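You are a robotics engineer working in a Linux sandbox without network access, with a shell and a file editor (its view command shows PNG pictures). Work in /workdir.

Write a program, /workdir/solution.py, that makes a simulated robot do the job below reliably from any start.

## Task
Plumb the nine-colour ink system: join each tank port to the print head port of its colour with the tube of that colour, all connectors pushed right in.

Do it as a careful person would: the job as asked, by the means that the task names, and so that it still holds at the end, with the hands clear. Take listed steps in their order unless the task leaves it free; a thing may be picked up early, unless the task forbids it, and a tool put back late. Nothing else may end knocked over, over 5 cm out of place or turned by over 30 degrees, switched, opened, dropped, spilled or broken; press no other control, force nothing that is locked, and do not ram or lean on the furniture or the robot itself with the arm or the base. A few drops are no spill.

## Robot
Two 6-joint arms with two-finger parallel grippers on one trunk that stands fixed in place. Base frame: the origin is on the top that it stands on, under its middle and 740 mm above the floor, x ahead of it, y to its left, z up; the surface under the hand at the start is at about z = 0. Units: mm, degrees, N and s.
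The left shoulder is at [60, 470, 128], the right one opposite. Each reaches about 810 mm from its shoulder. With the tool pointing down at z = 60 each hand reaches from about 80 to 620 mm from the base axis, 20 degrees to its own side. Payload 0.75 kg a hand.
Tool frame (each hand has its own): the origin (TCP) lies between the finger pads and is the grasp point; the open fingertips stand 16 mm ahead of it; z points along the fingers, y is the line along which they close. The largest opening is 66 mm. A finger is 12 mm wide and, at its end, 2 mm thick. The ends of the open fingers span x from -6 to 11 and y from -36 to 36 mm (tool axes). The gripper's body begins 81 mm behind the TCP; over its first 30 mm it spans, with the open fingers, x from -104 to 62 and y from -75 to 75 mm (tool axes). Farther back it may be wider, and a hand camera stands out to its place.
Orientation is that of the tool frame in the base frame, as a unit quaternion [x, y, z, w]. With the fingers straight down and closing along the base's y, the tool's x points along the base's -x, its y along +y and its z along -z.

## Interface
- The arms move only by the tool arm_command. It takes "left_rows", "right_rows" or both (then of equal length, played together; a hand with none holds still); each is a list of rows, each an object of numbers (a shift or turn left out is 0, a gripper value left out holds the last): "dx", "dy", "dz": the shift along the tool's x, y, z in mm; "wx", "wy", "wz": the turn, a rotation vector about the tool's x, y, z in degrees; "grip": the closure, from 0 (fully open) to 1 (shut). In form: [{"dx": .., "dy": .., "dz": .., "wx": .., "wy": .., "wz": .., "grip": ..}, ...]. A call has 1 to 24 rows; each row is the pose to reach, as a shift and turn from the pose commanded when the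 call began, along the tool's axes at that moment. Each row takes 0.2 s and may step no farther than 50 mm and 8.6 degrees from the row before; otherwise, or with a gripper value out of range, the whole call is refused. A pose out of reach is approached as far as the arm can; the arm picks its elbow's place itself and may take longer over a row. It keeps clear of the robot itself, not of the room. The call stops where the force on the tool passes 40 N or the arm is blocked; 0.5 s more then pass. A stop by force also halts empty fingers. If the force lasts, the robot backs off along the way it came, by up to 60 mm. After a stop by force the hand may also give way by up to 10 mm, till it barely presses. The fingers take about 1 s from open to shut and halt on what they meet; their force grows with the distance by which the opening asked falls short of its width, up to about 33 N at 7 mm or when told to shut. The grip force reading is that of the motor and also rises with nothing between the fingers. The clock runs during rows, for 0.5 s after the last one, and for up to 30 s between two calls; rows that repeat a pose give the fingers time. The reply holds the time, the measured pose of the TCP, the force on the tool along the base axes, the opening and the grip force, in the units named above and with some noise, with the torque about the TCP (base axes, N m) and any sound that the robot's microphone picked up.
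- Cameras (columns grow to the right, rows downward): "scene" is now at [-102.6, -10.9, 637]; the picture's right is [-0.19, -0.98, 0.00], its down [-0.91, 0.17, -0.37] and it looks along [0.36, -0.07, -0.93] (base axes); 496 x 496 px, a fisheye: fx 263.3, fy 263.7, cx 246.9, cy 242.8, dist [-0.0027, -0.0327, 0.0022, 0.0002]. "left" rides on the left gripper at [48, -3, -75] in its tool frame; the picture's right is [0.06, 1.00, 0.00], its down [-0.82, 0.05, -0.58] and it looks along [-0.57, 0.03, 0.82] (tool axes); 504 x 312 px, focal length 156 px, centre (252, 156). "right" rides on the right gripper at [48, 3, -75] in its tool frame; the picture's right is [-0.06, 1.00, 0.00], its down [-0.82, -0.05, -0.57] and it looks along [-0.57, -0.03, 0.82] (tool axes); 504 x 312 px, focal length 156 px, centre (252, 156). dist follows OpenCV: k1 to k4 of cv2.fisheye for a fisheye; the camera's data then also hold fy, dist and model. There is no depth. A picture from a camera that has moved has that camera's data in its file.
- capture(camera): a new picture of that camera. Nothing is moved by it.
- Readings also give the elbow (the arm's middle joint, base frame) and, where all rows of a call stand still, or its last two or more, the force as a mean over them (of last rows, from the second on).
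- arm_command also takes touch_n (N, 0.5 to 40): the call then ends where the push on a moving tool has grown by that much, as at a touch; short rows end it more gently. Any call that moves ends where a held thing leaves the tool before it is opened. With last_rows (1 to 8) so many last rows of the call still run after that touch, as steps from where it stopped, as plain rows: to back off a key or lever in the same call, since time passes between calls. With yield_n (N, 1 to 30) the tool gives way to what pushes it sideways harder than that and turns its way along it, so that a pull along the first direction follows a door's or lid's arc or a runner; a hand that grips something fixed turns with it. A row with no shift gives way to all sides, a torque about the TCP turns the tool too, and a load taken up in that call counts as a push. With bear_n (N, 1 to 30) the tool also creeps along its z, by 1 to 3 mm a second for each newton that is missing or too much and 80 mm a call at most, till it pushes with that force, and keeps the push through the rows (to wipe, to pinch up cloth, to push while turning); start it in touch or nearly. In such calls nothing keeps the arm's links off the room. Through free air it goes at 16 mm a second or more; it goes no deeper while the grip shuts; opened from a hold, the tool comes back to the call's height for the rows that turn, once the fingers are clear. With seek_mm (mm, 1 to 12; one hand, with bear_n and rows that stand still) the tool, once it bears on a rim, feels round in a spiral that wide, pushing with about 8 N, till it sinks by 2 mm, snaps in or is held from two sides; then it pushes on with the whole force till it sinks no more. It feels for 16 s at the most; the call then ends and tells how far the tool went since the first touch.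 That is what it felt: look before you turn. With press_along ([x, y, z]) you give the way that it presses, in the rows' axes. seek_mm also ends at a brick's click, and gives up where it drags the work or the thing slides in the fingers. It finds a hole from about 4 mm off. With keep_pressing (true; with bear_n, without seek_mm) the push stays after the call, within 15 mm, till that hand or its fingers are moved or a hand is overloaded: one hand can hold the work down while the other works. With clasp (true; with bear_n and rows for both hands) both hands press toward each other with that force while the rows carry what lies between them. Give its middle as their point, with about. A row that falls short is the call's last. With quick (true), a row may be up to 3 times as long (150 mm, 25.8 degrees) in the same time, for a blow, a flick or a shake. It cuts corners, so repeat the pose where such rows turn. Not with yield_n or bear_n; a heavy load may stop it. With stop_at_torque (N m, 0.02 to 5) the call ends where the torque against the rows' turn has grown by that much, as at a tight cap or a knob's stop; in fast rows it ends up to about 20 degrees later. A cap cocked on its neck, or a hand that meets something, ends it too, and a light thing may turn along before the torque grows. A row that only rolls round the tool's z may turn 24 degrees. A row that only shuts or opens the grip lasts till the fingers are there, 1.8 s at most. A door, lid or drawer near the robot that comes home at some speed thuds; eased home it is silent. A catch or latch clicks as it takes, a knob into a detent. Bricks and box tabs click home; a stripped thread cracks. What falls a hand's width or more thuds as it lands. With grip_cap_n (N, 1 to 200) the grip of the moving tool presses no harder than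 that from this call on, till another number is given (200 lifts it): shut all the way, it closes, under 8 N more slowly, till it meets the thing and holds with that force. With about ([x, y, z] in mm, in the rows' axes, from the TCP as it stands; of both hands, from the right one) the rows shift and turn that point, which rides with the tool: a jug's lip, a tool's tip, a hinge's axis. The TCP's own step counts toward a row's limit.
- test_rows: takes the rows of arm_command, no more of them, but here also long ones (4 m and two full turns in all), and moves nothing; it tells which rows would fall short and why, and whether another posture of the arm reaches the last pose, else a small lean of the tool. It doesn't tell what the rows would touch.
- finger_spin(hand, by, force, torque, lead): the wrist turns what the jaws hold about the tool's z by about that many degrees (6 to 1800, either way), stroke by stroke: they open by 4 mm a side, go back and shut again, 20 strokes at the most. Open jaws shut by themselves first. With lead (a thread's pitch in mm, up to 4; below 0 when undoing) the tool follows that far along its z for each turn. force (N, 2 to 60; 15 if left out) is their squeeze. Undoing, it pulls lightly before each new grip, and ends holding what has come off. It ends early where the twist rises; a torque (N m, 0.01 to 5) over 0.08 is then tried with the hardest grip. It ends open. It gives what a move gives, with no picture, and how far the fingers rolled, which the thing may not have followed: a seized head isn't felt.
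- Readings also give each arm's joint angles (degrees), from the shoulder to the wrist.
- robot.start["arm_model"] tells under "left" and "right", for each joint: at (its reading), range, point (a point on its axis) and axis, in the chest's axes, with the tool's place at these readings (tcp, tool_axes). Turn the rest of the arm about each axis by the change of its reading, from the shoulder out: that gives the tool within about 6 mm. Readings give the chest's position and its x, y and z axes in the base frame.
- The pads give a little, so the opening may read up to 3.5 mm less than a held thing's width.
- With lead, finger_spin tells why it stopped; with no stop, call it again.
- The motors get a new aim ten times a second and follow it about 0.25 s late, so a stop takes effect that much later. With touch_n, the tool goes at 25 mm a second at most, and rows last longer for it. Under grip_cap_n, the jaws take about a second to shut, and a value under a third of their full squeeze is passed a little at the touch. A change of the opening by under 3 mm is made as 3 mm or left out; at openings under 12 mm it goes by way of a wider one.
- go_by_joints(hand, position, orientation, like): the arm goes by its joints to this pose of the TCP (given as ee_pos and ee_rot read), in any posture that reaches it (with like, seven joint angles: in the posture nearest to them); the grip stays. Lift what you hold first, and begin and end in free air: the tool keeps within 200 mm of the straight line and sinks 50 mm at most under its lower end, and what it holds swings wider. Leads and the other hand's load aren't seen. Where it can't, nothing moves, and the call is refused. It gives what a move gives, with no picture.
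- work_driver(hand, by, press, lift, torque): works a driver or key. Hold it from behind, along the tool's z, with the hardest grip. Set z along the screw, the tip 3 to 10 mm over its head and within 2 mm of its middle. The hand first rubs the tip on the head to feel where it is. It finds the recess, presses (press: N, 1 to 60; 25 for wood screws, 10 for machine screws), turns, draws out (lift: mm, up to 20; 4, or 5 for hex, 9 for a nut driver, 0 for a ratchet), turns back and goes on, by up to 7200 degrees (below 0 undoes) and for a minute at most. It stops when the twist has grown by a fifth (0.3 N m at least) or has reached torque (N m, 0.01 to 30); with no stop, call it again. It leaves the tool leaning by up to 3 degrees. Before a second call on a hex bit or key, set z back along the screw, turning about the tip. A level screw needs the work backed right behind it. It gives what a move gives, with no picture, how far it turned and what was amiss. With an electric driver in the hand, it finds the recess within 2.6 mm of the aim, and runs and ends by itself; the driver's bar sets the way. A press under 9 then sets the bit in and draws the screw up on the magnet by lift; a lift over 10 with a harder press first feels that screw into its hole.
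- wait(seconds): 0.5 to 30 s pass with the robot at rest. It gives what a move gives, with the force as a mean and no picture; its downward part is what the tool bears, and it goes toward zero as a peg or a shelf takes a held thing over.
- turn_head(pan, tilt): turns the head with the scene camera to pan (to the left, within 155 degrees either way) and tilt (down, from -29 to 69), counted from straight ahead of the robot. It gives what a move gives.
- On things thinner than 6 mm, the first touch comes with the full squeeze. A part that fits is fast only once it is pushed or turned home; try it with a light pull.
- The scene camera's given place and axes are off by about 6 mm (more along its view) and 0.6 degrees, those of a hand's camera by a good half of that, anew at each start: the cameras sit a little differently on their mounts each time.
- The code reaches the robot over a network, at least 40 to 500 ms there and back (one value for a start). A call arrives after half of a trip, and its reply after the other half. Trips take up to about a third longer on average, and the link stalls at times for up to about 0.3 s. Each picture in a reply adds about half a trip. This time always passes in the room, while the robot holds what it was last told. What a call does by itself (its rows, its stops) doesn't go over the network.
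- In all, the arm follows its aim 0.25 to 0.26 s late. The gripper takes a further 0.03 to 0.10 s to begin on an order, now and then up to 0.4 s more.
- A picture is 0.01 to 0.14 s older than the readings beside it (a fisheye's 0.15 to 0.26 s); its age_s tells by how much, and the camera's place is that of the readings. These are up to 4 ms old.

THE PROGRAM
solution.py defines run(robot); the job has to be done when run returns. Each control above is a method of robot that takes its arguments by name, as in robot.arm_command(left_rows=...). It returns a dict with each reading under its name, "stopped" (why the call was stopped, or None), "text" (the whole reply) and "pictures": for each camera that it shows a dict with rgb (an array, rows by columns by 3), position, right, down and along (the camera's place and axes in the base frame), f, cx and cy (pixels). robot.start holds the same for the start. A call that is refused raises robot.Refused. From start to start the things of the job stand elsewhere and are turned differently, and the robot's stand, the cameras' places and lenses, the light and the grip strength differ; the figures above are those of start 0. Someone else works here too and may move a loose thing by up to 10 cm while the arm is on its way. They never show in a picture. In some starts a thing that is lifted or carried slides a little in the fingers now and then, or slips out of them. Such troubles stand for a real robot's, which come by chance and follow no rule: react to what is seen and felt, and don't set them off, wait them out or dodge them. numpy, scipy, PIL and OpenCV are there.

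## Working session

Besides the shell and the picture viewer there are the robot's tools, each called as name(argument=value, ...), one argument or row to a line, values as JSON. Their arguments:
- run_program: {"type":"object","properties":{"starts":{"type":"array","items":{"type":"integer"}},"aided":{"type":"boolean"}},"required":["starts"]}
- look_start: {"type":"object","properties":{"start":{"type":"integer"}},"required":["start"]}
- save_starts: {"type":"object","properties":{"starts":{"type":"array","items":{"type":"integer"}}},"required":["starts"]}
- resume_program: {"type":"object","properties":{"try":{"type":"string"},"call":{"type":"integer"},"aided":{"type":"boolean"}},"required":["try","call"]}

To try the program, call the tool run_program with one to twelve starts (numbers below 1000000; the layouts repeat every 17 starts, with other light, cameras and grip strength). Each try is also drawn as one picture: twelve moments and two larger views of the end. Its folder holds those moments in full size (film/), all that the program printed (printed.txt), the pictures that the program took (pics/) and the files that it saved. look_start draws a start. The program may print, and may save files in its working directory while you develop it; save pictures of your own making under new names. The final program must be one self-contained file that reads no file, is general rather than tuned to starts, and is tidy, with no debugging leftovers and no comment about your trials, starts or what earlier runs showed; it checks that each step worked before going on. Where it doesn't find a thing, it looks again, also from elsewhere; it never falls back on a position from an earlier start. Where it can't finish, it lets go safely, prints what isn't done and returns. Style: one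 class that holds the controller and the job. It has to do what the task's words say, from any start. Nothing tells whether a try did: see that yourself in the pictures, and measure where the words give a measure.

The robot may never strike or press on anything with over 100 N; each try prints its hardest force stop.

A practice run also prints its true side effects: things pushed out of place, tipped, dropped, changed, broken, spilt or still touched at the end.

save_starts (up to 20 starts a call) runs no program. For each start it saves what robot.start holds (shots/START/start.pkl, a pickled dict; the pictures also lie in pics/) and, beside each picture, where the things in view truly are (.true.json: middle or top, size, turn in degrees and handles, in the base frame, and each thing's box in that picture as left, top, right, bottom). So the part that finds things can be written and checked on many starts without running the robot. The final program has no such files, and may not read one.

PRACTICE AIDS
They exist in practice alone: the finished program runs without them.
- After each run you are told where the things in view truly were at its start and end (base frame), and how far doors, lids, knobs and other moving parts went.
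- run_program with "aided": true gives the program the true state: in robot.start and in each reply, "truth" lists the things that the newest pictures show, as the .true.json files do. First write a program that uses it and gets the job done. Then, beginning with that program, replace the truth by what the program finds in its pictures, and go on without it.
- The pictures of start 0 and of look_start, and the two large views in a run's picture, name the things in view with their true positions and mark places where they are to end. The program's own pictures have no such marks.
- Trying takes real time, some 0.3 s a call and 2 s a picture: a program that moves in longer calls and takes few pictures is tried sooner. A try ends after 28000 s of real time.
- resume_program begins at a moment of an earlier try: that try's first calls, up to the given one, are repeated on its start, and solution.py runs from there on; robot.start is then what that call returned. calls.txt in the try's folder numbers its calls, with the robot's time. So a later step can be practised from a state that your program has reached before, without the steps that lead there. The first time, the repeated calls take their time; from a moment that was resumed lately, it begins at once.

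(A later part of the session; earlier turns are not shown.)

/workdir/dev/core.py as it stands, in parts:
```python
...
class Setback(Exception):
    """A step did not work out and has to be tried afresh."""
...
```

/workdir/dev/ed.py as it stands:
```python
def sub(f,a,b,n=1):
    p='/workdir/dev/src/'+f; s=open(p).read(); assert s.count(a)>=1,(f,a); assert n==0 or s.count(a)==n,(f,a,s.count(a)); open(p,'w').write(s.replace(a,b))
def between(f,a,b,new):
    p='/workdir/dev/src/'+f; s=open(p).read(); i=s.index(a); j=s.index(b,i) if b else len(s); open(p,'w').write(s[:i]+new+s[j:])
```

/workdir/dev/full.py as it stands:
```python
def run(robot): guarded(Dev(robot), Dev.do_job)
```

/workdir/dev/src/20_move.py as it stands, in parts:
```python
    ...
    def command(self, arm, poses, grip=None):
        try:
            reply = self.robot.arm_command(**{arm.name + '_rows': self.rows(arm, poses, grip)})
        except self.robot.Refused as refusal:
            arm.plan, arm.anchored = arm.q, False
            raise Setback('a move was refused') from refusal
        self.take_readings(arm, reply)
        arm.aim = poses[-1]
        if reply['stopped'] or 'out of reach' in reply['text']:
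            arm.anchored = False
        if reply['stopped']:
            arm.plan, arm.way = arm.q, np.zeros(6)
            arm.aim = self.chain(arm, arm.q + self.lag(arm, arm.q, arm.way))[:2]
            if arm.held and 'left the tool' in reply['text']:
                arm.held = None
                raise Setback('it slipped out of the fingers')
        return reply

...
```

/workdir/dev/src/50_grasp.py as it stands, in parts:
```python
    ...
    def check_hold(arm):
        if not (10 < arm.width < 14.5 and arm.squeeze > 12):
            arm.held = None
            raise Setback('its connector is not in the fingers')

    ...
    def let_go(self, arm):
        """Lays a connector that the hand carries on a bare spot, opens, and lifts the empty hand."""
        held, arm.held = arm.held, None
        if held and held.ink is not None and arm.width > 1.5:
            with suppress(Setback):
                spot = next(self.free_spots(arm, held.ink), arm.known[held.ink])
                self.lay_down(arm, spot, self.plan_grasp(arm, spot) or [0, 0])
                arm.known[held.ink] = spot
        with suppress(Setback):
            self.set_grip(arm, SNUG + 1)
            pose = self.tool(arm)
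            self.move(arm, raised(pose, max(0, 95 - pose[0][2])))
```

```bash
cd /workdir/dev; python3 - <<'EOF'
from ed import *
sub('50_grasp.py','''            arm.held = None
            raise Setback('its connector is not in''','''            raise Setback('its connector is not in''')
sub('20_move.py','''                arm.held = None
''','')
sub('50_grasp.py','if held and held.ink is not None and arm.width > 1.5:','if held and held.ink is not None and arm.width > 1.5 and arm.squeeze > 3:')
EOF
grep -h "closed" ../runs/02[34]*/notes.txt | awk '$7<9{print $7,$8}' | tr '\n' ';'; python3 build.py full.py
```

```text
3.1 20.7;2.1 33.0;2.5 32.9;3.1 11.1;2.2 33.0;2.9 33.0;
```

run_program(
  starts=[20,25,27,29,31,33,18,19,21,22,23,30],
)

```text
start 20: the program ran to its end; ended at 806 s after 606 calls; force stops 0; side effects: none; picture: runs/025_start20/film.png
truly, at the start (base frame, mm): yellow ink tube middle [181.0, 188.0, 3.0]; yellow tube connector middle [166.0, -104.0, 6.0], turned -3.0 degrees; blue ink tube middle [245.0, 197.0, 3.0]; blue tube connector middle [263.0, 490.0, 6.0], turned -4.0 degrees; blue tube connector middle [230.0, -95.0, 7.0], turned -4.0 degrees; orange ink tube middle [250.0, 92.0, 3.0]; orange tube connector middle [298.0, 379.0, 7.0], turned -27.0 degrees; orange tube connector middle [232.0, -200.0, 6.0], turned -3.0 degrees; black ink tube middle [284.0, 144.0, 3.0]; black tube connector middle [274.0, 437.0, 6.0], turned 2.0 degrees; black tube connector middle [295.0, -149.0, 6.0], turned 2.0 degrees; pink ink tube middle [322.0, 151.0, 3.0]; pink tube connector middle [314.0, 444.0, 6.0], turned 1.0 degrees; pink tube connector middle [329.0, -142.0, 6.0], turned 1.0 degrees; green ink tube middle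 [360.0, 132.0, 3.0]; green tube connector middle [360.0, 425.0, 6.0], turned 0.0 degrees
truly, at the end (base frame, mm): yellow ink tube middle [354.0, 76.0, 17.0]; yellow tube connector middle [488.0, 219.0, 40.0], turned -91.0 degrees; blue ink tube middle [381.0, 162.0, 23.0]; blue tube connector middle [488.0, 371.0, 40.0], turned -89.0 degrees; orange ink tube middle [395.0, 27.0, 25.0]; orange tube connector middle [488.0, 181.0, 40.0], turned -90.0 degrees; orange tube connector middle [488.0, -200.0, 40.0], turned 90.0 degrees; black ink tube middle [397.0, 212.0, 25.0]; black tube connector middle [488.0, 447.0, 40.0], turned -86.0 degrees; pink ink tube middle [385.0, 54.0, 16.0]; green ink tube middle [380.0, 51.0, 15.0]; green tube connector middle [488.0, 143.0, 40.0], turned -88.0 degrees; grey ink tube middle [394.0, 183.0, 16.0]; grey tube connector middle [488.0, 409.0, 40.0], turned -89.0 degrees; grey tube connector middle [488.0, 40.0, 40.0], turned 84.0 degrees; red ink tube middle [382.0, 103.0, 14.0]
All nine tubes are plugged in at both ends.

start 25: the program ran to its end; ended at 1037 s after 695 calls; force stops 1, the hardest at 40 N; side effects: none; picture: runs/025_start25/film.png
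truly, at the start (base frame, mm): yellow ink tube middle [195.0, 44.0, 3.0]; yellow tube connector middle [163.0, 336.0, 6.0], turned 6.0 degrees; yellow tube connector middle [227.0, -247.0, 6.0], turned 7.0 degrees; blue ink tube middle [233.0, 132.0, 3.0]; blue tube connector middle [232.0, 425.0, 6.0], turned 0.0 degrees; blue tube connector middle [235.0, -161.0, 6.0], turned 0.0 degrees; orange ink tube middle [295.0, 19.0, 3.0]; orange tube connector middle [275.0, 312.0, 6.0], turned 4.0 degrees; orange tube connector middle [317.0, -273.0, 6.0], turned 3.0 degrees; black ink tube middle [282.0, 196.0, 3.0]; black tube connector middle [282.0, 487.0, 6.0], turned 2.0 degrees; black tube connector middle [221.0, -82.0, 7.0], turned -30.0 degrees; pink ink tube middle [297.0, 75.0, 6.0]; pink tube connector middle [250.0, 352.0, 8.0], turned 20.0 degrees; pink tube connector middle [235.0, -203.0, 7.0], turned -23.0 degrees; green ink tube middle [347.0, 181.0, 3.0]
truly, at the end (base frame, mm): yellow ink tube middle [353.0, 71.0, 17.0]; yellow tube connector middle [488.0, 219.0, 40.0], turned -90.0 degrees; blue ink tube middle [380.0, 158.0, 22.0]; blue tube connector middle [488.0, 371.0, 40.0], turned -87.0 degrees; orange ink tube middle [372.0, 0.0, 17.0]; orange tube connector middle [488.0, 181.0, 40.0], turned -89.0 degrees; black ink tube middle [388.0, 223.0, 20.0]; pink ink tube middle [383.0, 45.0, 20.0]; green ink tube middle [377.0, 52.0, 15.0]; green tube connector middle [488.0, 143.0, 40.0], turned -89.0 degrees; grey ink tube middle [394.0, 185.0, 15.0]; grey tube connector middle [488.0, 409.0, 40.0], turned -89.0 degrees; grey tube connector middle [488.0, 40.0, 40.0], turned 99.0 degrees; red ink tube middle [385.0, 107.0, 15.0]; red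 tube connector middle [488.0, 295.0, 40.0], turned 55.0 degrees; teal ink tube middle [368.0, 143.0, 14.0]
All nine tubes are plugged in at both ends.

start 27: the program ran to its end; ended at 827 s after 605 calls; force stops 0; side effects: none; picture: runs/025_start27/film.png
truly, at the start (base frame, mm): yellow ink tube middle [141.0, 191.0, 3.0]; yellow tube connector middle [202.0, 478.0, 6.0], turned -12.0 degrees; yellow tube connector middle [80.0, -95.0, 6.0], turned -12.0 degrees; blue ink tube middle [206.0, 197.0, 3.0]; blue tube connector middle [242.0, 488.0, 6.0], turned -7.0 degrees; blue tube connector middle [169.0, -94.0, 6.0], turned -7.0 degrees; orange ink tube middle [257.0, 75.0, 3.0]; orange tube connector middle [274.0, 367.0, 6.0], turned -3.0 degrees; orange tube connector middle [241.0, -218.0, 6.0], turned -3.0 degrees; black ink tube middle [287.0, 140.0, 3.0]; black tube connector middle [284.0, 433.0, 6.0], turned 0.0 degrees; black tube connector middle [289.0, -153.0, 6.0], turned 0.0 degrees; pink ink tube middle [306.0, 68.0, 4.0]; pink tube connector middle [221.0, 341.0, 10.0], turned 32.0 degrees; pink tube connector middle [323.0, -222.0, 6.0], turned 0.0 degrees; green ink tube middle [360.0, 205.0, 3.0]
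truly, at the end (base frame, mm): yellow ink tube middle [354.0, 76.0, 18.0]; yellow tube connector middle [488.0, 219.0, 40.0], turned -90.0 degrees; blue ink tube middle [380.0, 162.0, 23.0]; blue tube connector middle [488.0, 371.0, 40.0], turned -89.0 degrees; orange ink tube middle [378.0, -2.0, 16.0]; orange tube connector middle [488.0, 181.0, 40.0], turned -90.0 degrees; orange tube connector middle [488.0, -200.0, 40.0], turned 90.0 degrees; black ink tube middle [388.0, 223.0, 21.0]; pink ink tube middle [387.0, 45.0, 21.0]; green ink tube middle [382.0, 59.0, 18.0]; green tube connector middle [488.0, 143.0, 40.0], turned -90.0 degrees; grey ink tube middle [381.0, 193.0, 17.0]; grey tube connector middle [488.0, 409.0, 40.0], turned -89.0 degrees; grey tube connector middle [488.0, 40.0, 40.0], turned 90.0 degrees; red ink tube middle [381.0, 100.0, 14.0]; red tube connector middle [488.0, 295.0, 40.0], turned -89.0 degrees
All nine tubes are plugged in at both ends.

start 29: the program ran to its end; ended at 6677 s after 4532 calls; force stops 1, the hardest at 46 N; side effects: cr sensor tipped; cr sensor was pushed out of place; picture: runs/025_start29/film.png
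truly, at the start (base frame, mm): yellow ink tube middle [188.0, 69.0, 3.0]; yellow tube connector middle [172.0, 361.0, 6.0], turned 6.0 degrees; yellow tube connector middle [230.0, -219.0, 6.0], turned 9.0 degrees; blue ink tube middle [226.0, 181.0, 3.0]; blue tube connector middle [273.0, 467.0, 6.0], turned -12.0 degrees; blue tube connector middle [155.0, -99.0, 6.0], turned -7.0 degrees; orange ink tube middle [261.0, 93.0, 3.0]; orange tube connector middle [256.0, 385.0, 11.0], turned 12.0 degrees; orange tube connector middle [265.0, -200.0, 6.0], turned 1.0 degrees; black ink tube middle [349.0, 24.0, 3.0]; black tube connector middle [308.0, 314.0, 7.0], turned 4.0 degrees; black tube connector middle [387.0, -267.0, 6.0], turned 8.0 degrees; pink ink tube middle [316.0, 112.0, 3.0]; pink tube connector middle [327.0, 404.0, 6.0], turned 2.0 degrees; pink tube connector middle [309.0, -180.0, 6.0], turned -2.0 degrees; green ink tube middle [411.0, 208.0, 5.0]
truly, at the end (base frame, mm): yellow ink tube middle [376.0, 66.0, 22.0]; yellow tube connector middle [486.0, 219.0, 40.0], turned -89.0 degrees; blue ink tube middle [389.0, 145.0, 19.0]; orange ink tube middle [386.0, -25.0, 21.0]; orange tube connector middle [487.0, 181.0, 40.0], turned -89.0 degrees; black ink tube middle [343.0, -31.0, 11.0]; black tube connector middle [327.0, 199.0, 9.0], turned 119.0 degrees; black tube connector middle [233.0, -105.0, 8.0], turned -101.0 degrees; pink ink tube middle [385.0, 52.0, 18.0]; pink tube connector middle [488.0, 257.0, 40.0], turned -88.0 degrees; green ink tube middle [385.0, 44.0, 14.0]; green tube connector middle [488.0, 143.0, 40.0], turned -89.0 degrees; grey ink tube middle [283.0, -127.0, 9.0]; grey tube connector middle [358.0, 61.0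, 10.0], turned -59.0 degrees; grey tube connector middle [347.0, -319.0, 9.0], turned -161.0 degrees; red ink tube middle [388.0, 88.0, 14.0]
Not done: the black tube is not in its tank port; a pose is out of reach
Not done: the grey tube is not in its tank port; a pose is out of reach
Not done: the black tube is not in its print head port; the fingers missed its tube
Not done: the grey tube is not in its print head port; its pin does not go into the port
Not done: the teal tube is not in its print head port; its connector sits badly in the fingers

start 31: the program ran to its end; ended at 1590 s after 1219 calls; force stops 0; side effects: none; picture: runs/025_start31/film.png
truly, at the start (base frame, mm): yellow ink tube middle [224.0, 32.0, 3.0]; yellow tube connector middle [166.0, 318.0, 7.0], turned 11.0 degrees; yellow tube connector middle [293.0, -252.0, 6.0], turned 12.0 degrees; blue ink tube middle [182.0, 142.0, 3.0]; blue tube connector middle [187.0, 435.0, 6.0], turned 0.0 degrees; blue tube connector middle [178.0, -151.0, 7.0], turned 0.0 degrees; orange ink tube middle [236.0, 121.0, 4.0]; orange tube connector middle [255.0, 410.0, 6.0], turned -1.0 degrees; orange tube connector middle [136.0, -138.0, 7.0], turned -56.0 degrees; black ink tube middle [308.0, 172.0, 3.0]; black tube connector middle [304.0, 465.0, 6.0], turned 1.0 degrees; black tube connector middle [311.0, -121.0, 6.0], turned 1.0 degrees; pink ink tube middle [346.0, 34.0, 3.0]; pink tube connector middle [320.0, 326.0, 6.0], turned 6.0 degrees; pink tube connector middle [384.0, -256.0, 6.0], turned 6.0 degrees; green ink tube middle [376.0, 85.0, 3.0]
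truly, at the end (base frame, mm): yellow ink tube middle [358.0, 57.0, 16.0]; blue ink tube middle [384.0, 148.0, 22.0]; orange ink tube middle [382.0, 18.0, 22.0]; orange tube connector middle [488.0, 181.0, 40.0], turned -89.0 degrees; orange tube connector middle [488.0, -200.0, 40.0], turned -85.0 degrees; black ink tube middle [388.0, 220.0, 21.0]; black tube connector middle [488.0, 10.0, 40.0], turned 91.0 degrees; pink ink tube middle [385.0, 50.0, 16.0]; green ink tube middle [364.0, 32.0, 13.0]; green tube connector middle [488.0, 143.0, 40.0], turned -89.0 degrees; grey ink tube middle [363.0, 268.0, 12.0]; grey tube connector middle [334.0, 548.0, 7.0], turned -27.0 degrees; grey tube connector middle [487.0, 40.0, 40.0], turned 101.0 degrees; red ink tube middle [394.0, 115.0, 15.0]; teal ink tube middle [385.0, 158.0, 15.0]; black encoder sensor middle [300.0, -335.0, 11.0], turned -90.0 degrees
Not done: the grey tube is not in its tank port; the hand cannot get at its connector

start 33: the program ran to its end; ended at 1228 s after 835 calls; force stops 0; side effects: none; picture: runs/025_start33/film.png
truly, at the start (base frame, mm): yellow ink tube middle [162.0, 188.0, 3.0]; yellow tube connector middle [134.0, -104.0, 6.0], turned -5.0 degrees; blue ink tube middle [232.0, 89.0, 3.0]; blue tube connector middle [235.0, -204.0, 6.0], turned 1.0 degrees; orange ink tube middle [274.0, 193.0, 3.0]; orange tube connector middle [275.0, 486.0, 6.0], turned -2.0 degrees; orange tube connector middle [272.0, -100.0, 6.0], turned 0.0 degrees; black ink tube middle [285.0, 130.0, 3.0]; black tube connector middle [286.0, 423.0, 6.0], turned -2.0 degrees; black tube connector middle [288.0, -163.0, 6.0], turned 1.0 degrees; pink ink tube middle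 [333.0, 185.0, 3.0]; pink tube connector middle [348.0, 478.0, 6.0], turned -3.0 degrees; pink tube connector middle [318.0, -107.0, 6.0], turned -3.0 degrees; green ink tube middle [394.0, 192.0, 3.0]; green tube connector middle [422.0, 484.0, 6.0], turned -6.0 degrees; green tube connector middle [366.0, -99.0, 6.0], turned -6.0 degrees
truly, at the end (base frame, mm): yellow ink tube middle [354.0, 77.0, 17.0]; yellow tube connector middle [488.0, 219.0, 40.0], turned -89.0 degrees; blue ink tube middle [384.0, 150.0, 23.0]; blue tube connector middle [488.0, 371.0, 40.0], turned -89.0 degrees; orange ink tube middle [371.0, -5.0, 17.0]; orange tube connector middle [488.0, -200.0, 40.0], turned 92.0 degrees; black ink tube middle [387.0, 226.0, 20.0]; pink ink tube middle [385.0, 46.0, 18.0]; green ink tube middle [381.0, 54.0, 16.0]; green tube connector middle [488.0, 143.0, 40.0], turned -90.0 degrees; grey ink tube middle [384.0, 198.0, 18.0]; grey tube connector middle [488.0, 409.0, 40.0], turned -89.0 degrees; grey tube connector middle [488.0, 40.0, 40.0], turned 94.0 degrees; red ink tube middle [380.0, 96.0, 14.0]; red tube connector middle [487.0, 295.0, 40.0], turned 90.0 degrees; teal ink tube middle [391.0, 155.0, 14.0]
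All nine tubes are plugged in at both ends.

start 18: the program ran to its end; ended at 791 s after 575 calls; force stops 0; side effects: none; picture: runs/025_start18/film.png
truly, at the start (base frame, mm): yellow ink tube middle [159.0, 156.0, 3.0]; yellow tube connector middle [115.0, -134.0, 6.0], turned -9.0 degrees; blue ink tube middle [240.0, 132.0, 3.0]; blue tube connector middle [240.0, -161.0, 6.0], turned 0.0 degrees; orange ink tube middle [313.0, 2.0, 3.0]; orange tube connector middle [267.0, 291.0, 6.0], turned 5.0 degrees; orange tube connector middle [354.0, -287.0, 6.0], turned 9.0 degrees; black ink tube middle [297.0, 185.0, 3.0]; black tube connector middle [304.0, 478.0, 6.0], turned -2.0 degrees; black tube connector middle [287.0, -108.0, 6.0], turned -2.0 degrees; pink ink tube middle [343.0, 212.0, 3.0]; pink tube connector middle [353.0, 504.0, 6.0], turned -2.0 degrees; pink tube connector middle [333.0, -81.0, 7.0], turned -2.0 degrees; green ink tube middle [360.0, 132.0, 3.0]; green tube connector middle [360.0, 425.0, 6.0], turned 0.0 degrees; green tube connector middle [360.0, -161.0, 6.0], turned 0.0 degrees
truly, at the end (base frame, mm): yellow ink tube middle [353.0, 76.0, 17.0]; yellow tube connector middle [488.0, 219.0, 40.0], turned -88.0 degrees; blue ink tube middle [380.0, 159.0, 23.0]; blue tube connector middle [488.0, 371.0, 40.0], turned -88.0 degrees; orange ink tube middle [370.0, -6.0, 17.0]; orange tube connector middle [488.0, 181.0, 40.0], turned -87.0 degrees; black ink tube middle [388.0, 226.0, 22.0]; black tube connector middle [488.0, 447.0, 40.0], turned -89.0 degrees; black tube connector middle [488.0, 10.0, 40.0], turned 90.0 degrees; pink ink tube middle [391.0, 57.0, 18.0]; green ink tube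 middle [376.0, 55.0, 17.0]; green tube connector middle [488.0, 143.0, 40.0], turned -89.0 degrees; grey ink tube middle [401.0, 177.0, 17.0]; grey tube connector middle [488.0, 409.0, 40.0], turned -89.0 degrees; grey tube connector middle [487.0, 40.0, 40.0], turned 87.0 degrees; red ink tube middle [386.0, 110.0, 15.0]
All nine tubes are plugged in at both ends.

start 19: the program ran to its end; ended at 2541 s after 1910 calls; force stops 0; side effects: none; picture: runs/025_start19/film.png
truly, at the start (base frame, mm): yellow ink tube middle [158.0, 102.0, 3.0]; yellow tube connector middle [207.0, 391.0, 6.0], turned -10.0 degrees; yellow tube connector middle [110.0, -187.0, 6.0], turned -9.0 degrees; blue ink tube middle [223.0, 199.0, 3.0]; blue tube connector middle [255.0, 478.0, 6.0], turned -18.0 degrees; blue tube connector middle [279.0, -82.0, 6.0], turned 12.0 degrees; orange ink tube middle [250.0, 75.0, 3.0]; orange tube connector middle [277.0, 365.0, 6.0], turned 3.0 degrees; orange tube connector middle [236.0, -215.0, 6.0], turned 1.0 degrees; black ink tube middle [267.0, 206.0, 4.0]; black tube connector middle [217.0, 493.0, 7.0], turned -1.0 degrees; black tube connector middle [298.0, -82.0, 6.0], turned -4.0 degrees; pink ink tube middle [350.0, 187.0, 3.0]; pink tube connector middle [360.0, 480.0, 6.0], turned -2.0 degrees; pink tube connector middle [340.0, -106.0, 6.0], turned -2.0 degrees; green ink tube middle [326.0, 106.0, 3.0]
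truly, at the end (base frame, mm): yellow ink tube middle [353.0, 72.0, 18.0]; yellow tube connector middle [488.0, 219.0, 40.0], turned -86.0 degrees; blue ink tube middle [386.0, 162.0, 18.0]; blue tube connector middle [488.0, 371.0, 40.0], turned -88.0 degrees; orange ink tube middle [393.0, 29.0, 26.0]; orange tube connector middle [487.0, 181.0, 40.0], turned -89.0 degrees; orange tube connector middle [488.0, -200.0, 40.0], turned 93.0 degrees; black ink tube middle [392.0, 213.0, 23.0]; pink ink tube middle [393.0, 59.0, 15.0]; pink tube connector middle [488.0, 257.0, 40.0], turned -90.0 degrees; green ink tube middle [381.0, 53.0, 15.0]; green tube connector middle [488.0, 143.0, 40.0], turned -89.0 degrees; grey ink tube middle [403.0, 243.0, 23.0]; grey tube connector middle [403.0, 309.0, 7.0], turned -21.0 degrees; grey tube connector middle [488.0, 409.0, 40.0], turned -90.0 degrees; red ink tube middle [382.0, 90.0, 16.0]
Not done: the grey tube is not in its print head port; the hand cannot get at its connector

start 21: the program ran to its end; ended at 998 s after 619 calls; force stops 0; side effects: none; picture: runs/025_start21/film.png
truly, at the start (base frame, mm): yellow ink tube middle [236.0, 188.0, 3.0]; yellow tube connector middle [286.0, 476.0, 6.0], turned -9.0 degrees; yellow tube connector middle [172.0, -97.0, 6.0], turned -14.0 degrees; blue ink tube middle [236.0, 116.0, 3.0]; blue tube connector middle [207.0, 405.0, 6.0], turned 8.0 degrees; blue tube connector middle [231.0, -175.0, 6.0], turned 0.0 degrees; orange ink tube middle [268.0, 109.0, 4.0]; orange tube connector middle [268.0, 402.0, 10.0], turned 3.0 degrees; orange tube connector middle [270.0, -183.0, 7.0], turned 0.0 degrees; black ink tube middle [272.0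, 180.0, 3.0]; black tube connector middle [240.0, 471.0, 6.0], turned 4.0 degrees; black tube connector middle [295.0, -111.0, 6.0], turned 1.0 degrees; pink ink tube middle [330.0, 108.0, 3.0]; pink tube connector middle [330.0, 401.0, 6.0], turned 0.0 degrees; pink tube connector middle [330.0, -185.0, 6.0], turned 0.0 degrees; green ink tube middle [355.0, 170.0, 3.0]
truly, at the end (base frame, mm): yellow ink tube middle [353.0, 59.0, 19.0]; yellow tube connector middle [488.0, 219.0, 40.0], turned -90.0 degrees; blue ink tube middle [380.0, 158.0, 24.0]; blue tube connector middle [487.0, 371.0, 40.0], turned -91.0 degrees; orange ink tube middle [396.0, 30.0, 28.0]; orange tube connector middle [487.0, 181.0, 40.0], turned -90.0 degrees; black ink tube middle [391.0, 219.0, 22.0]; black tube connector middle [488.0, 447.0, 40.0], turned -90.0 degrees; pink ink tube middle [387.0, 54.0, 15.0]; pink tube connector middle [488.0, 257.0, 40.0], turned -89.0 degrees; green ink tube middle [354.0, 13.0, 15.0]; green tube connector middle [488.0, 143.0, 40.0], turned -89.0 degrees; grey ink tube middle [393.0, 185.0, 16.0]; red ink tube middle [384.0, 103.0, 15.0]; red tube connector middle [488.0, 295.0, 40.0], turned -90.0 degrees; teal ink tube middle [373.0, 141.0, 16.0]
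All nine tubes are plugged in at both ends.

start 22: the program ran to its end; ended at 2144 s after 1377 calls; force stops 2, the hardest at 40 N; side effects: none; picture: runs/025_start22/film.png
truly, at the start (base frame, mm): yellow ink tube middle [227.0, 45.0, 3.0]; yellow tube connector middle [174.0, 332.0, 6.0], turned 8.0 degrees; yellow tube connector middle [273.0, -245.0, 6.0], turned 10.0 degrees; blue ink tube middle [274.0, 197.0, 4.0]; blue tube connector middle [328.0, 484.0, 6.0], turned -9.0 degrees; blue tube connector middle [234.0, -93.0, 7.0], turned -11.0 degrees; orange ink tube middle [205.0, 170.0, 3.0]; orange tube connector middle [228.0, 461.0, 6.0], turned 0.0 degrees; orange tube connector middle [163.0, -119.0, 6.0], turned -7.0 degrees; black ink tube middle [287.0, 135.0, 3.0]; black tube connector middle [284.0, 428.0, 6.0], turned -4.0 degrees; black tube connector middle [293.0, -158.0, 6.0], turned 1.0 degrees; pink ink tube middle [330.0, 108.0, 3.0]; pink tube connector middle [330.0, 401.0, 6.0], turned 0.0 degrees; pink tube connector middle [330.0, -185.0, 6.0], turned 0.0 degrees; green ink tube middle [360.0, 132.0, 3.0]
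truly, at the end (base frame, mm): yellow ink tube middle [376.0, 93.0, 18.0]; yellow tube connector middle [488.0, 219.0, 40.0], turned -88.0 degrees; blue ink tube middle [386.0, 169.0, 18.0]; blue tube connector middle [488.0, 371.0, 40.0], turned -89.0 degrees; orange ink tube middle [388.0, 17.0, 21.0]; orange tube connector middle [488.0, 181.0, 40.0], turned -88.0 degrees; orange tube connector middle [488.0, -200.0, 40.0], turned 93.0 degrees; black ink tube middle [387.0, 226.0, 19.0]; pink ink tube middle [390.0, 58.0, 15.0]; pink tube connector middle [488.0, 257.0, 40.0], turned -89.0 degrees; green ink tube middle [379.0, 41.0, 16.0]; green tube connector middle [488.0, 143.0, 40.0], turned -90.0 degrees; grey ink tube middle [392.0, 193.0, 24.0]; grey tube connector middle [488.0, 409.0, 40.0], turned 91.0 degrees; red ink tube middle [384.0, 98.0, 13.0]; red tube connector middle [488.0, 295.0, 40.0], turned -89.0 degrees
All nine tubes are plugged in at both ends.

start 23: the program ran to its end; ended at 1085 s after 630 calls; force stops 0; side effects: none; picture: runs/025_start23/film.png
truly, at the start (base frame, mm): yellow ink tube middle [217.0, 28.0, 3.0]; yellow tube connector middle [173.0, 317.0, 6.0], turned 7.0 degrees; yellow tube connector middle [261.0, -262.0, 6.0], turned 9.0 degrees; blue ink tube middle [241.0, 132.0, 4.0]; blue tube connector middle [242.0, 425.0, 6.0], turned 0.0 degrees; blue tube connector middle [236.0, -161.0, 7.0], turned -8.0 degrees; orange ink tube middle [255.0, 185.0, 3.0]; orange tube connector middle [223.0, 475.0, 7.0], turned 4.0 degrees; orange tube connector middle [273.0, -107.0, 6.0], turned 5.0 degrees; black ink tube middle [226.0, 188.0, 4.0]; black tube connector middle [265.0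, 477.0, 6.0], turned -3.0 degrees; black tube connector middle [184.0, -102.0, 6.0], turned -4.0 degrees; pink ink tube middle [305.0, 89.0, 3.0]; pink tube connector middle [328.0, 381.0, 6.0], turned -5.0 degrees; pink tube connector middle [281.0, -203.0, 6.0], turned -5.0 degrees; green ink tube middle [360.0, 132.0, 3.0]
truly, at the end (base frame, mm): yellow ink tube middle [354.0, 67.0, 17.0]; yellow tube connector middle [488.0, 219.0, 40.0], turned -87.0 degrees; blue ink tube middle [387.0, 152.0, 23.0]; blue tube connector middle [488.0, 371.0, 40.0], turned -90.0 degrees; orange ink tube middle [375.0, 4.0, 16.0]; orange tube connector middle [488.0, 181.0, 40.0], turned -90.0 degrees; orange tube connector middle [488.0, -200.0, 40.0], turned 91.0 degrees; black ink tube middle [392.0, 216.0, 22.0]; black tube connector middle [488.0, 447.0, 40.0], turned -90.0 degrees; pink ink tube middle [385.0, 45.0, 19.0]; pink tube connector middle [488.0, 257.0, 40.0], turned -89.0 degrees; green ink tube middle [380.0, 58.0, 16.0]; green tube connector middle [488.0, 143.0, 40.0], turned -90.0 degrees; grey ink tube middle [403.0, 177.0, 17.0]; red ink tube middle [384.0, 110.0, 15.0]; red tube connector middle [488.0, 295.0, 40.0], turned -91.0 degrees
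All nine tubes are plugged in at both ends.

start 30: the program ran to its end; ended at 1635 s after 1100 calls; force stops 0; side effects: none; picture: runs/025_start30/film.png
truly, at the start (base frame, mm): yellow ink tube middle [170.0, 188.0, 3.0]; yellow tube connector middle [177.0, 481.0, 6.0], turned -1.0 degrees; yellow tube connector middle [164.0, -105.0, 6.0], turned -1.0 degrees; blue ink tube middle [220.0, 158.0, 3.0]; blue tube connector middle [214.0, 451.0, 6.0], turned 1.0 degrees; blue tube connector middle [226.0, -135.0, 6.0], turned 1.0 degrees; orange ink tube middle [276.0, 33.0, 3.0]; orange tube connector middle [255.0, 325.0, 6.0], turned 4.0 degrees; orange tube connector middle [300.0, -259.0, 6.0], turned 5.0 degrees; black ink tube middle [299.0, 95.0, 3.0]; black tube connector middle [296.0, 388.0, 6.0], turned 0.0 degrees; black tube connector middle [314.0, -197.0, 6.0], turned 6.0 degrees; pink ink tube middle [350.0, 40.0, 3.0]; pink tube connector middle [334.0, 332.0, 6.0], turned 3.0 degrees; pink tube connector middle [365.0, -253.0, 6.0], turned 5.0 degrees; green ink tube middle [341.0, 216.0, 4.0]
truly, at the end (base frame, mm): yellow ink tube middle [356.0, 81.0, 15.0]; yellow tube connector middle [488.0, 219.0, 40.0], turned -88.0 degrees; blue ink tube middle [382.0, 164.0, 21.0]; blue tube connector middle [488.0, 371.0, 40.0], turned -89.0 degrees; orange ink tube middle [374.0, -1.0, 16.0]; orange tube connector middle [488.0, 181.0, 40.0], turned -89.0 degrees; black ink tube middle [386.0, 229.0, 23.0]; pink ink tube middle [386.0, 56.0, 16.0]; pink tube connector middle [488.0, 257.0, 40.0], turned -90.0 degrees; green ink tube middle [373.0, 50.0, 16.0]; green tube connector middle [488.0, 143.0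, 40.0], turned -89.0 degrees; grey ink tube middle [393.0, 181.0, 24.0]; grey tube connector middle [488.0, 409.0, 40.0], turned -88.0 degrees; red ink tube middle [382.0, 104.0, 16.0]; red tube connector middle [488.0, 295.0, 40.0], turned -89.0 degrees; teal ink tube middle [379.0, 145.0, 15.0]
All nine tubes are plugged in at both ends.
```

```bash
cd /workdir/dev; python3 s.py '025*' | grep -v "   pre" | cut -c1-700 > /tmp/o.txt; grep -n "##" /tmp/o.txt; wc /tmp/o.txt; python3 s.py '025_start[23][0135]' | grep -v "   pre" | cut -c1-600;  python3 s.py '025_start27' | grep -v "   pre" | cut -c1-600
```

```text
1:## 025_start18 done 18 clean 18 snap depth 
2:## 025_start19 done 18 clean 15 snap depth 
9:## 025_start20 done 18 clean 18 snap depth 
10:## 025_start21 done 18 clean 16 snap depth 
13:## 025_start22 done 18 clean 13 snap depth 
21:## 025_start23 done 18 clean 16 snap depth 
24:## 025_start25 done 18 clean 15 snap depth 
28:## 025_start27 done 18 clean 18 snap depth 
29:## 025_start29 done 13 clean 10 snap depth 
64:## 025_start30 done 18 clean 15 snap depth 
71:## 025_start31 done 17 clean 14 snap depth 
79:## 025_start33 done 18 clean 17 snap depth 
   81  5269 31199 /tmp/o.txt
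## 025_start20 done 18 clean 18 snap depth 
## 025_start21 done 18 clean 16 snap depth 
453 L orange 457:covered 470:shift 58 [285. 321.3 167.9] [180, 0] 0.2 [280. 260.] 472:tube [285.1 321.7 164.9] 0.75 t1.8 w2.6 @484(1.40 240 283 93) t2.2 h(3.6 0.5 1.) tap1.9 p11:7.2 SNAP15:11.2
504 R orange @510(1.32 248 -167 -89) st(1.4 8) d8:2.8 t2.8/3.0 h(0.7 3.3 0.4) felt-1.5 h(0.1 3.3 0.9) !534 its connector sits badly in the fingers! @543(1.37 289 -206 -67) t2.6 h(1.9 0.2 0.2) tap1.3 p11:6.5 SNAP15:11.1
## 025_start23 done 18 clean 16 snap depth 
124 R red @130(1.45 411 -154 -89) g[0,6] t-0.2/-0.2 h(0.1 0.2 0.6) felt1.2 h(0.3 0. -0.6) tap1.1 p11:5.1 SNAP19:11.3
548 R blue @554(1.29 202 -135 -135) g[8,-24] st(1.0 -8) d-8:-2.0 t-2.0/-0.9 h(0.6 -0.1 -3.1) tap-2.1 p11:-2.1 h(0.6 -0.1 -2.9) felt-2.0 h(-0.1 -0.1 -1.2) tap1.1 p11:4.7 SNAP19:10.7
## 025_start25 done 18 clean 15 snap depth 
61 L teal @67(1.44 455 396 87) g[0,-18] t-1.5/-1.2 h(-2.6 -0.2 -1.6) felt-1.5 h(-3.3 -0.1 -0.6) tap0.7 p11:5.1 SNAP15:9.1
324 L pink @331(1.40 262 354 108) t-3.1 h(-1.2 -0.1 -9.8) felt1.4 h(-1.1 -0.1 -9.9) tap1.7 p11:5.8 SNAP19:11.
504 R black @510(1.15 279 -33 -126) g[16,-6] t0.6/0.4 h(1.6 -0.1 -3.6) tap2.4 p11:7.9 <531 stopped in row 3 (right hand): the force on the tool passed its limit > h(1.2 3. 0.7) nohole felt-0.7 h(2.8 0.1 -1.5) nohole tap2. p11:2.4 h(3.5 0.4 1.9) tap2.7 p11:2.8 h(3. 0.5 4.3) tap2.4 p11:2.5 !574 its pin does not go into the port! @588(0.70 228 -29 -135) g[24,-18] look(0.50 227 -30 -128) look(-0.12 492 -56 -165) 600:shift 42 [258.5 2.6 -135.4] [180, 0] -0.2 [280. -20.] 602:tube [258.9 2.2 -132.4] 0.60 t0.0 w1.8 look(-0.21 493 -55 -166) @618(0.99 238 -36 -124) g[24,0] t0.1/0.3 h(0. -0.2 -2.8) nohol
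## 025_start30 done 18 clean 15 snap depth 
246 R green 250:covered 254:shift 66 [421.7 -43.2 -72.4] [0, 15] -0.1 [400. -140.] 256:tube [422.7 -42.9 -72.4] 0.53 t1.1 w2.6 @268(1.45 365 -167 -69) st(1.1 0) t1.4 h(0.1 -0.1 -3.5) tap1.5 p11:6.3 SNAP19:11.6
347 R grey @353(0.54 383 -199 -91) 357:shift 42 [382.6 -157.4 -90.5] [0, 0] -0.3 [360. -240.] 359:tube [383.6 -157.4 -90.5] 0.78 t1.3 w2.9 @371(0.91 354 -238 113) @374(0.63 357 -245 -65) 378:shift 42 [341. -207.8 -65.2] [0, 0] -0.1 [360. -240.] 380:tube [341. -207.8 -68.2] 0.77 t1.5 w2.9 @392(0.94 355 -237 117) @395(0.55 359 -244 -63) 399:shift 42 [339.9 -206.4 -63.1] [0, 0] -0.1 [360. -240.] 401:tube [339.9 -206.4 -66.1] 0.79 t2.2 w2.6 @413(0.95 355 -237 116) @416(0.56 340 -208 114) !416 the hand cannot get at its connector! @424(0.93 354 -236 115) @427(0.50 358 -243 -63) 431:shift 42 [339.9 
570 R grey @576(0.31 386 -253 -33) 580:shift 50 [344.2 -223.6 -38.4] [0, 0] -0.1 [360. -220.] 582:tube [342.9 -225.2 -38.4] 0.38 t1.3 w2.1 @594(1.29 375 -240 -43) t1.8 h(-1.6 -0. -8.2) felt0.1 h(-1.3 -0.1 -7.6) tap1.1 p11:5. SNAP19:11.3
629 L grey @635(None) look(0.34 339 555 -80) 643:shift 218 [361. 36.2 60.] [0, 0] 4.5 [320. 320.] 645:tube [361. 36.2 57.] 0.22 !645 its tube is not where it was! look(0.34 339 555 -80) @657(0.43 332 234 119) look(0.57 332 240 113) look(0.34 339 555 -81) 665:shift 218 [360.9 35.5 60.] [0, 0] 4.5 [320. 320.] 667:tube [360.9 35.5 57.] 0.23 !667 its tube is not where it was! look(0.51 331 241 114) look(0.34 337 555 -80) @679(0.40 332 233 119) look(0.47 331 240 114) look(0.34 337 555 -81) 687:shift 42 [350.2 202.5 113.7] [0, 0] 3.6 [300. 320.] 689:tube [349.3 202.1 119.7] 0.07 !689 its tube is not
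698 L grey look(0.34 340 555 -81) @708(0.41 330 244 113) look(0.53 331 241 114) look(0.34 339 554 -80) 716:shift 218 [360.9 35.8 59.6] [0, 0] 4.5 [300. 320.] 718:tube [361.4 35.5 56.6] 0.27 !718 its tube is not where it was! look(0.54 330 242 114) look(0.34 340 554 -78) @730(-0.07 331 242 114) look(0.34 339 555 -80) 738:shift 218 [361.6 35.7 59.8] [0, 0] 4.4 [320. 320.] 740:tube [361.6 35.7 56.8] 0.21 !740 its tube is not where it was! look(0.54 331 241 114) look(0.34 340 555 -80) @752(0.20 337 222 122) look(0.58 331 240 114) look(0.34 340 555 -79) 760:shift 218 [361.6 36.6 59.7] [0, 0] 4.4 [3
1000 L grey look(0.39 335 242 116) look(0.34 339 555 -82) @1010(-1.16 329 253 -61) look(0.54 332 244 110) look(0.34 337 555 -80) 1019:shift 162 [378.6 87.7 117.2] [0, 0] 1.2 [280. 280.] 1021:tube [373.7 85.2 102.2] 0.08 !1021 its tube is not where it was! look(0.47 332 243 112) look(0.34 338 555 -81) @1033(-1.36 327 256 169) look(0.59 334 241 112) look(0.34 339 555 -81) 1042:shift 122 [362.4 123.9 103.3] [0, 0] 3.6 [280. 280.] 1044:tube [376. 127.1 103.3] 0.35 t0.2 w2.6 look(0.46 315 164 -55) look(0.35 340 554 174) look(0.34 378 554 -113) look(0.36 246 554 5) @1064(1.26 413 191 -21) t0.2 h(-0.
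## 025_start31 done 17 clean 14 snap depth 
81 L teal @87(1.49 460 413 85) g[0,-24] t1.2/2.4 <93 stopped in row 3 (left hand): the held thing left the tool; the comman> !93 it slipped out of the fingers! @103(1.48 461 413 85) g[0,-24] t-0.6/0.2 h(-0.6 0.2 -0.2) tap1. p11:4.9 SNAP19:10.7
179 R grey @185(0.34 417 -238 -87) 189:shift 50 [414.5 -187. -87.3] [0, 0] -0.1 [340. -260.] 191:tube [414.5 -187. -87.3] 0.79 t2.6 w2.8 @203(0.77 341 -265 -67) t2.3 h(-0.1 0.1 -0.3) tap1.4 p11:6.3 SNAP15:11.3
386 L grey 390:covered 394:shift 42 [401.3 258.7 86.5] [0, 0] -0.2 [360. 360.] 396:tube [399.9 258.8 86.5] 0.48 t-0.5 w2.1 @408(1.38 350 383 84) t-0.6 h(8.6 0.1 -1.6) felt9.5 !433 its connector sits badly in the fingers! @442(0.24 369 378 -68) 446:shift 58 [382.5 358.7 122.5] [180, 0] 0.1 [360. 360.] 448:tube [378.7 356.3 122.5] 0.82 t-1.1 w0.0 !453 the fingers missed its tube! @461(0.19 369 378 -67) 465:shift 50 [377.6 365.1 123.2] [180, 0] -0.0 [360. 360.] 467:tube [375.5 363.7 120.2] 0.81 t-1.0 w0.0 !472 the fingers missed its tube! 478:reseat grey 0.0
481 L grey @487(0.34 359 416 95) 491:shift 42 [373.8 372.5 117.9] [0, 0] -0.2 [360. 360.] 493:tube [369.9 370.4 117.9] 0.62 t-0.8 w0.0 !498 the fingers missed its tube! @506(0.16 370 383 -78) 510:shift 42 [375.7 373.5 115.1] [0, 0] -0.1 [360. 360.] 512:tube [370.7 371.2 118.1] 0.44 t-0.7 w0.0 !517 the fingers missed its tube! @525(0.23 362 415 93) 529:shift 66 [388.4 351.8 120.] [180, 0] 0.2 [360. 360.] 531:tube [384.5 349.5 120.] 0.81 t-1.0 w0.0 !536 the fingers missed its tube! 542:reseat grey 0.0
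692 R orange @699(1.18 184 -83 -142) g[24,-24] 705:shift 42 [212.8 -58.6 -143.1] [180, 0] -0.1 [280. -140.] 707:tube [213.4 -59.4 -143.1] 0.75 t0.2 w2.8 @719(1.34 272 -181 -104) t1.6 h(2.8 0.4 1.1) tap2.4 p11:7.9 SNAP15:12.5
770 L grey @776(0.37 363 422 97) 785:shift 42 [378.3 376.8 114.] [0, 0] -0.1 [340. 460.] 787:tube [375.1 375.4 117.] 0.64 t-0.7 w1.8 @799(0.34 342 511 73) 810:shift 42 [334.3 469.9 82.8] [0, 0] -0.2 [340. 500.] 812:tube [333.8 470. 91.8] 0.37 t-0.4 w1.8 @824(0.67 365 550 5) @826(-0.21 393 554 -59) 838:shift 42 [317.3 501.8 86.] [0, 0] -0.2 [320. 500.] 840:tube [316.8 501.8 95.] 0.43 t-0.0 w2.1 @852(0.68 318 580 63) st(3.2 -8) d-8:-0.2 t-0.2/0.2 w0.0 !858 its connector is not in the fingers! 864:covered 877:shift 42 [294.4 502.1 94.6] [0, 0] -0.2 [340. 500.] 879:tube [293.4 502.1 100.6] 0.48 t-
1047 L grey 1051:covered 1065:shift 42 [253.9 500.4 97.4] [0, 0] -0.3 [300. 500.] 1067:tube [253.4 500.3 103.4] 0.58 t-0.1 w1.8 @1080(0.59 271 526 93) t-0.1 w2.1 !1086 its connector is not in the fingers! <1089 heard: thud> 1092:covered 1105:shift 42 [282. 506.2 95.3] [0, 0] -0.2 [320. 500.] 1107:tube [281. 506.1 104.3] 0.38 t-0.3 w2.1 @1119(0.68 310 586 65) st(3.2 -8) d-8:-0.1 t-0.1/0.4 w0.0 !1125 its connector is not in the fingers! 1131:covered 1144:shift 42 [289.8 505.6 91.6] [0, 0] -0.3 [340. 500.] 1146:tube [289.3 505.6 100.6] 0.59 t-0.1 w1.8 @1158(0.66 340 582 55) 1170:shift 42 [309.1 5
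## 025_start33 done 18 clean 17 snap depth 
86 L red @92(1.46 460 505 88) g[0,-24] t0.5/1.3 <99 stopped in row 15 (left hand): the arm was blocked; the commanded pose> !99 the hand met something on its way! @110(1.41 394 454 76) t0.6 h(0.3 -0.1 -5.8) felt1.8 h(2.1 0.4 3.4) tap2. p11:2.2 h(1.3 -0.1 -2.3) felt1.1 h(2.7 0.3 13.5) !158 its connector sits badly in the fingers! @167(1.42 319 506 63) t0.9 h(0.1 -0.2 -4.6) felt2.2 h(1.9 0.3 5.) tap1.7 p11:1.7 h(1.1 -0. -1.7) felt1.1 h(2.3 0.3 10.2) !215 its connector sits badly in the fingers! 222:reseat red 0.0
305 R red 315:shift 58 [437.9 -5.1 -41.] [0, 15] -0.1 [360. -160.] 317:tube [437.2 -5.9 -41.] 0.72 t0.4 w2.0 @329(1.42 355 -168 -68) t0.3 h(-1.2 -0.4 -4.1) felt1.6 h(-0.9 -0.2 -5.8) tap0.6 p11:0.6 h(-0.8 -0.3 -5.9) felt0.5 h(-0.8 -0.2 -6.) tap0.9 p11:5.9 SNAP15:11.2
## 025_start27 done 18 clean 18 snap depth 
```

```bash
cd /workdir/dev; ls; wc -l src/*; ls /workdir | head -50
```

```text
base.py
build.py
cal0.py
cal1.pkl
cal1.py
cam.py
core.py
cv.py
dbg.py
e1.py
e10.py
e2.py
e3.py
e4.py
e5.py
e6.py
e7.py
e8.py
e9.py
ed.py
fit1.pkl
fit1.py
fit2.py
full.py
fv.py
g.sh
hv.py
jid.py
kin.py
lib.py
n.sh
ov.py
s.py
sheet.py
slim.py
src
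src_019
src_023
sv.py
t1.py
t10.py
t11.py
t12.py
t13.py
t14.py
t15.py
t16.py
t17.py
t18.py
t19.py
t2.py
t20.py
t21.py
t22.py
t23.py
t24.py
t25.py
t26.py
t27.py
t28.py
t29.py
t3.py
t30.py
t4.py
t5.py
t6.py
t7.py
t8.py
t9.py
vw.py
  139 src/00_head.py
  103 src/10_kin.py
  120 src/20_move.py
  238 src/30_panel.py
  193 src/40_find.py
  227 src/50_grasp.py
  203 src/60_plug.py
  167 src/70_job.py
 1390 total
dev
pics
runs
shots
solution.py
start0
```

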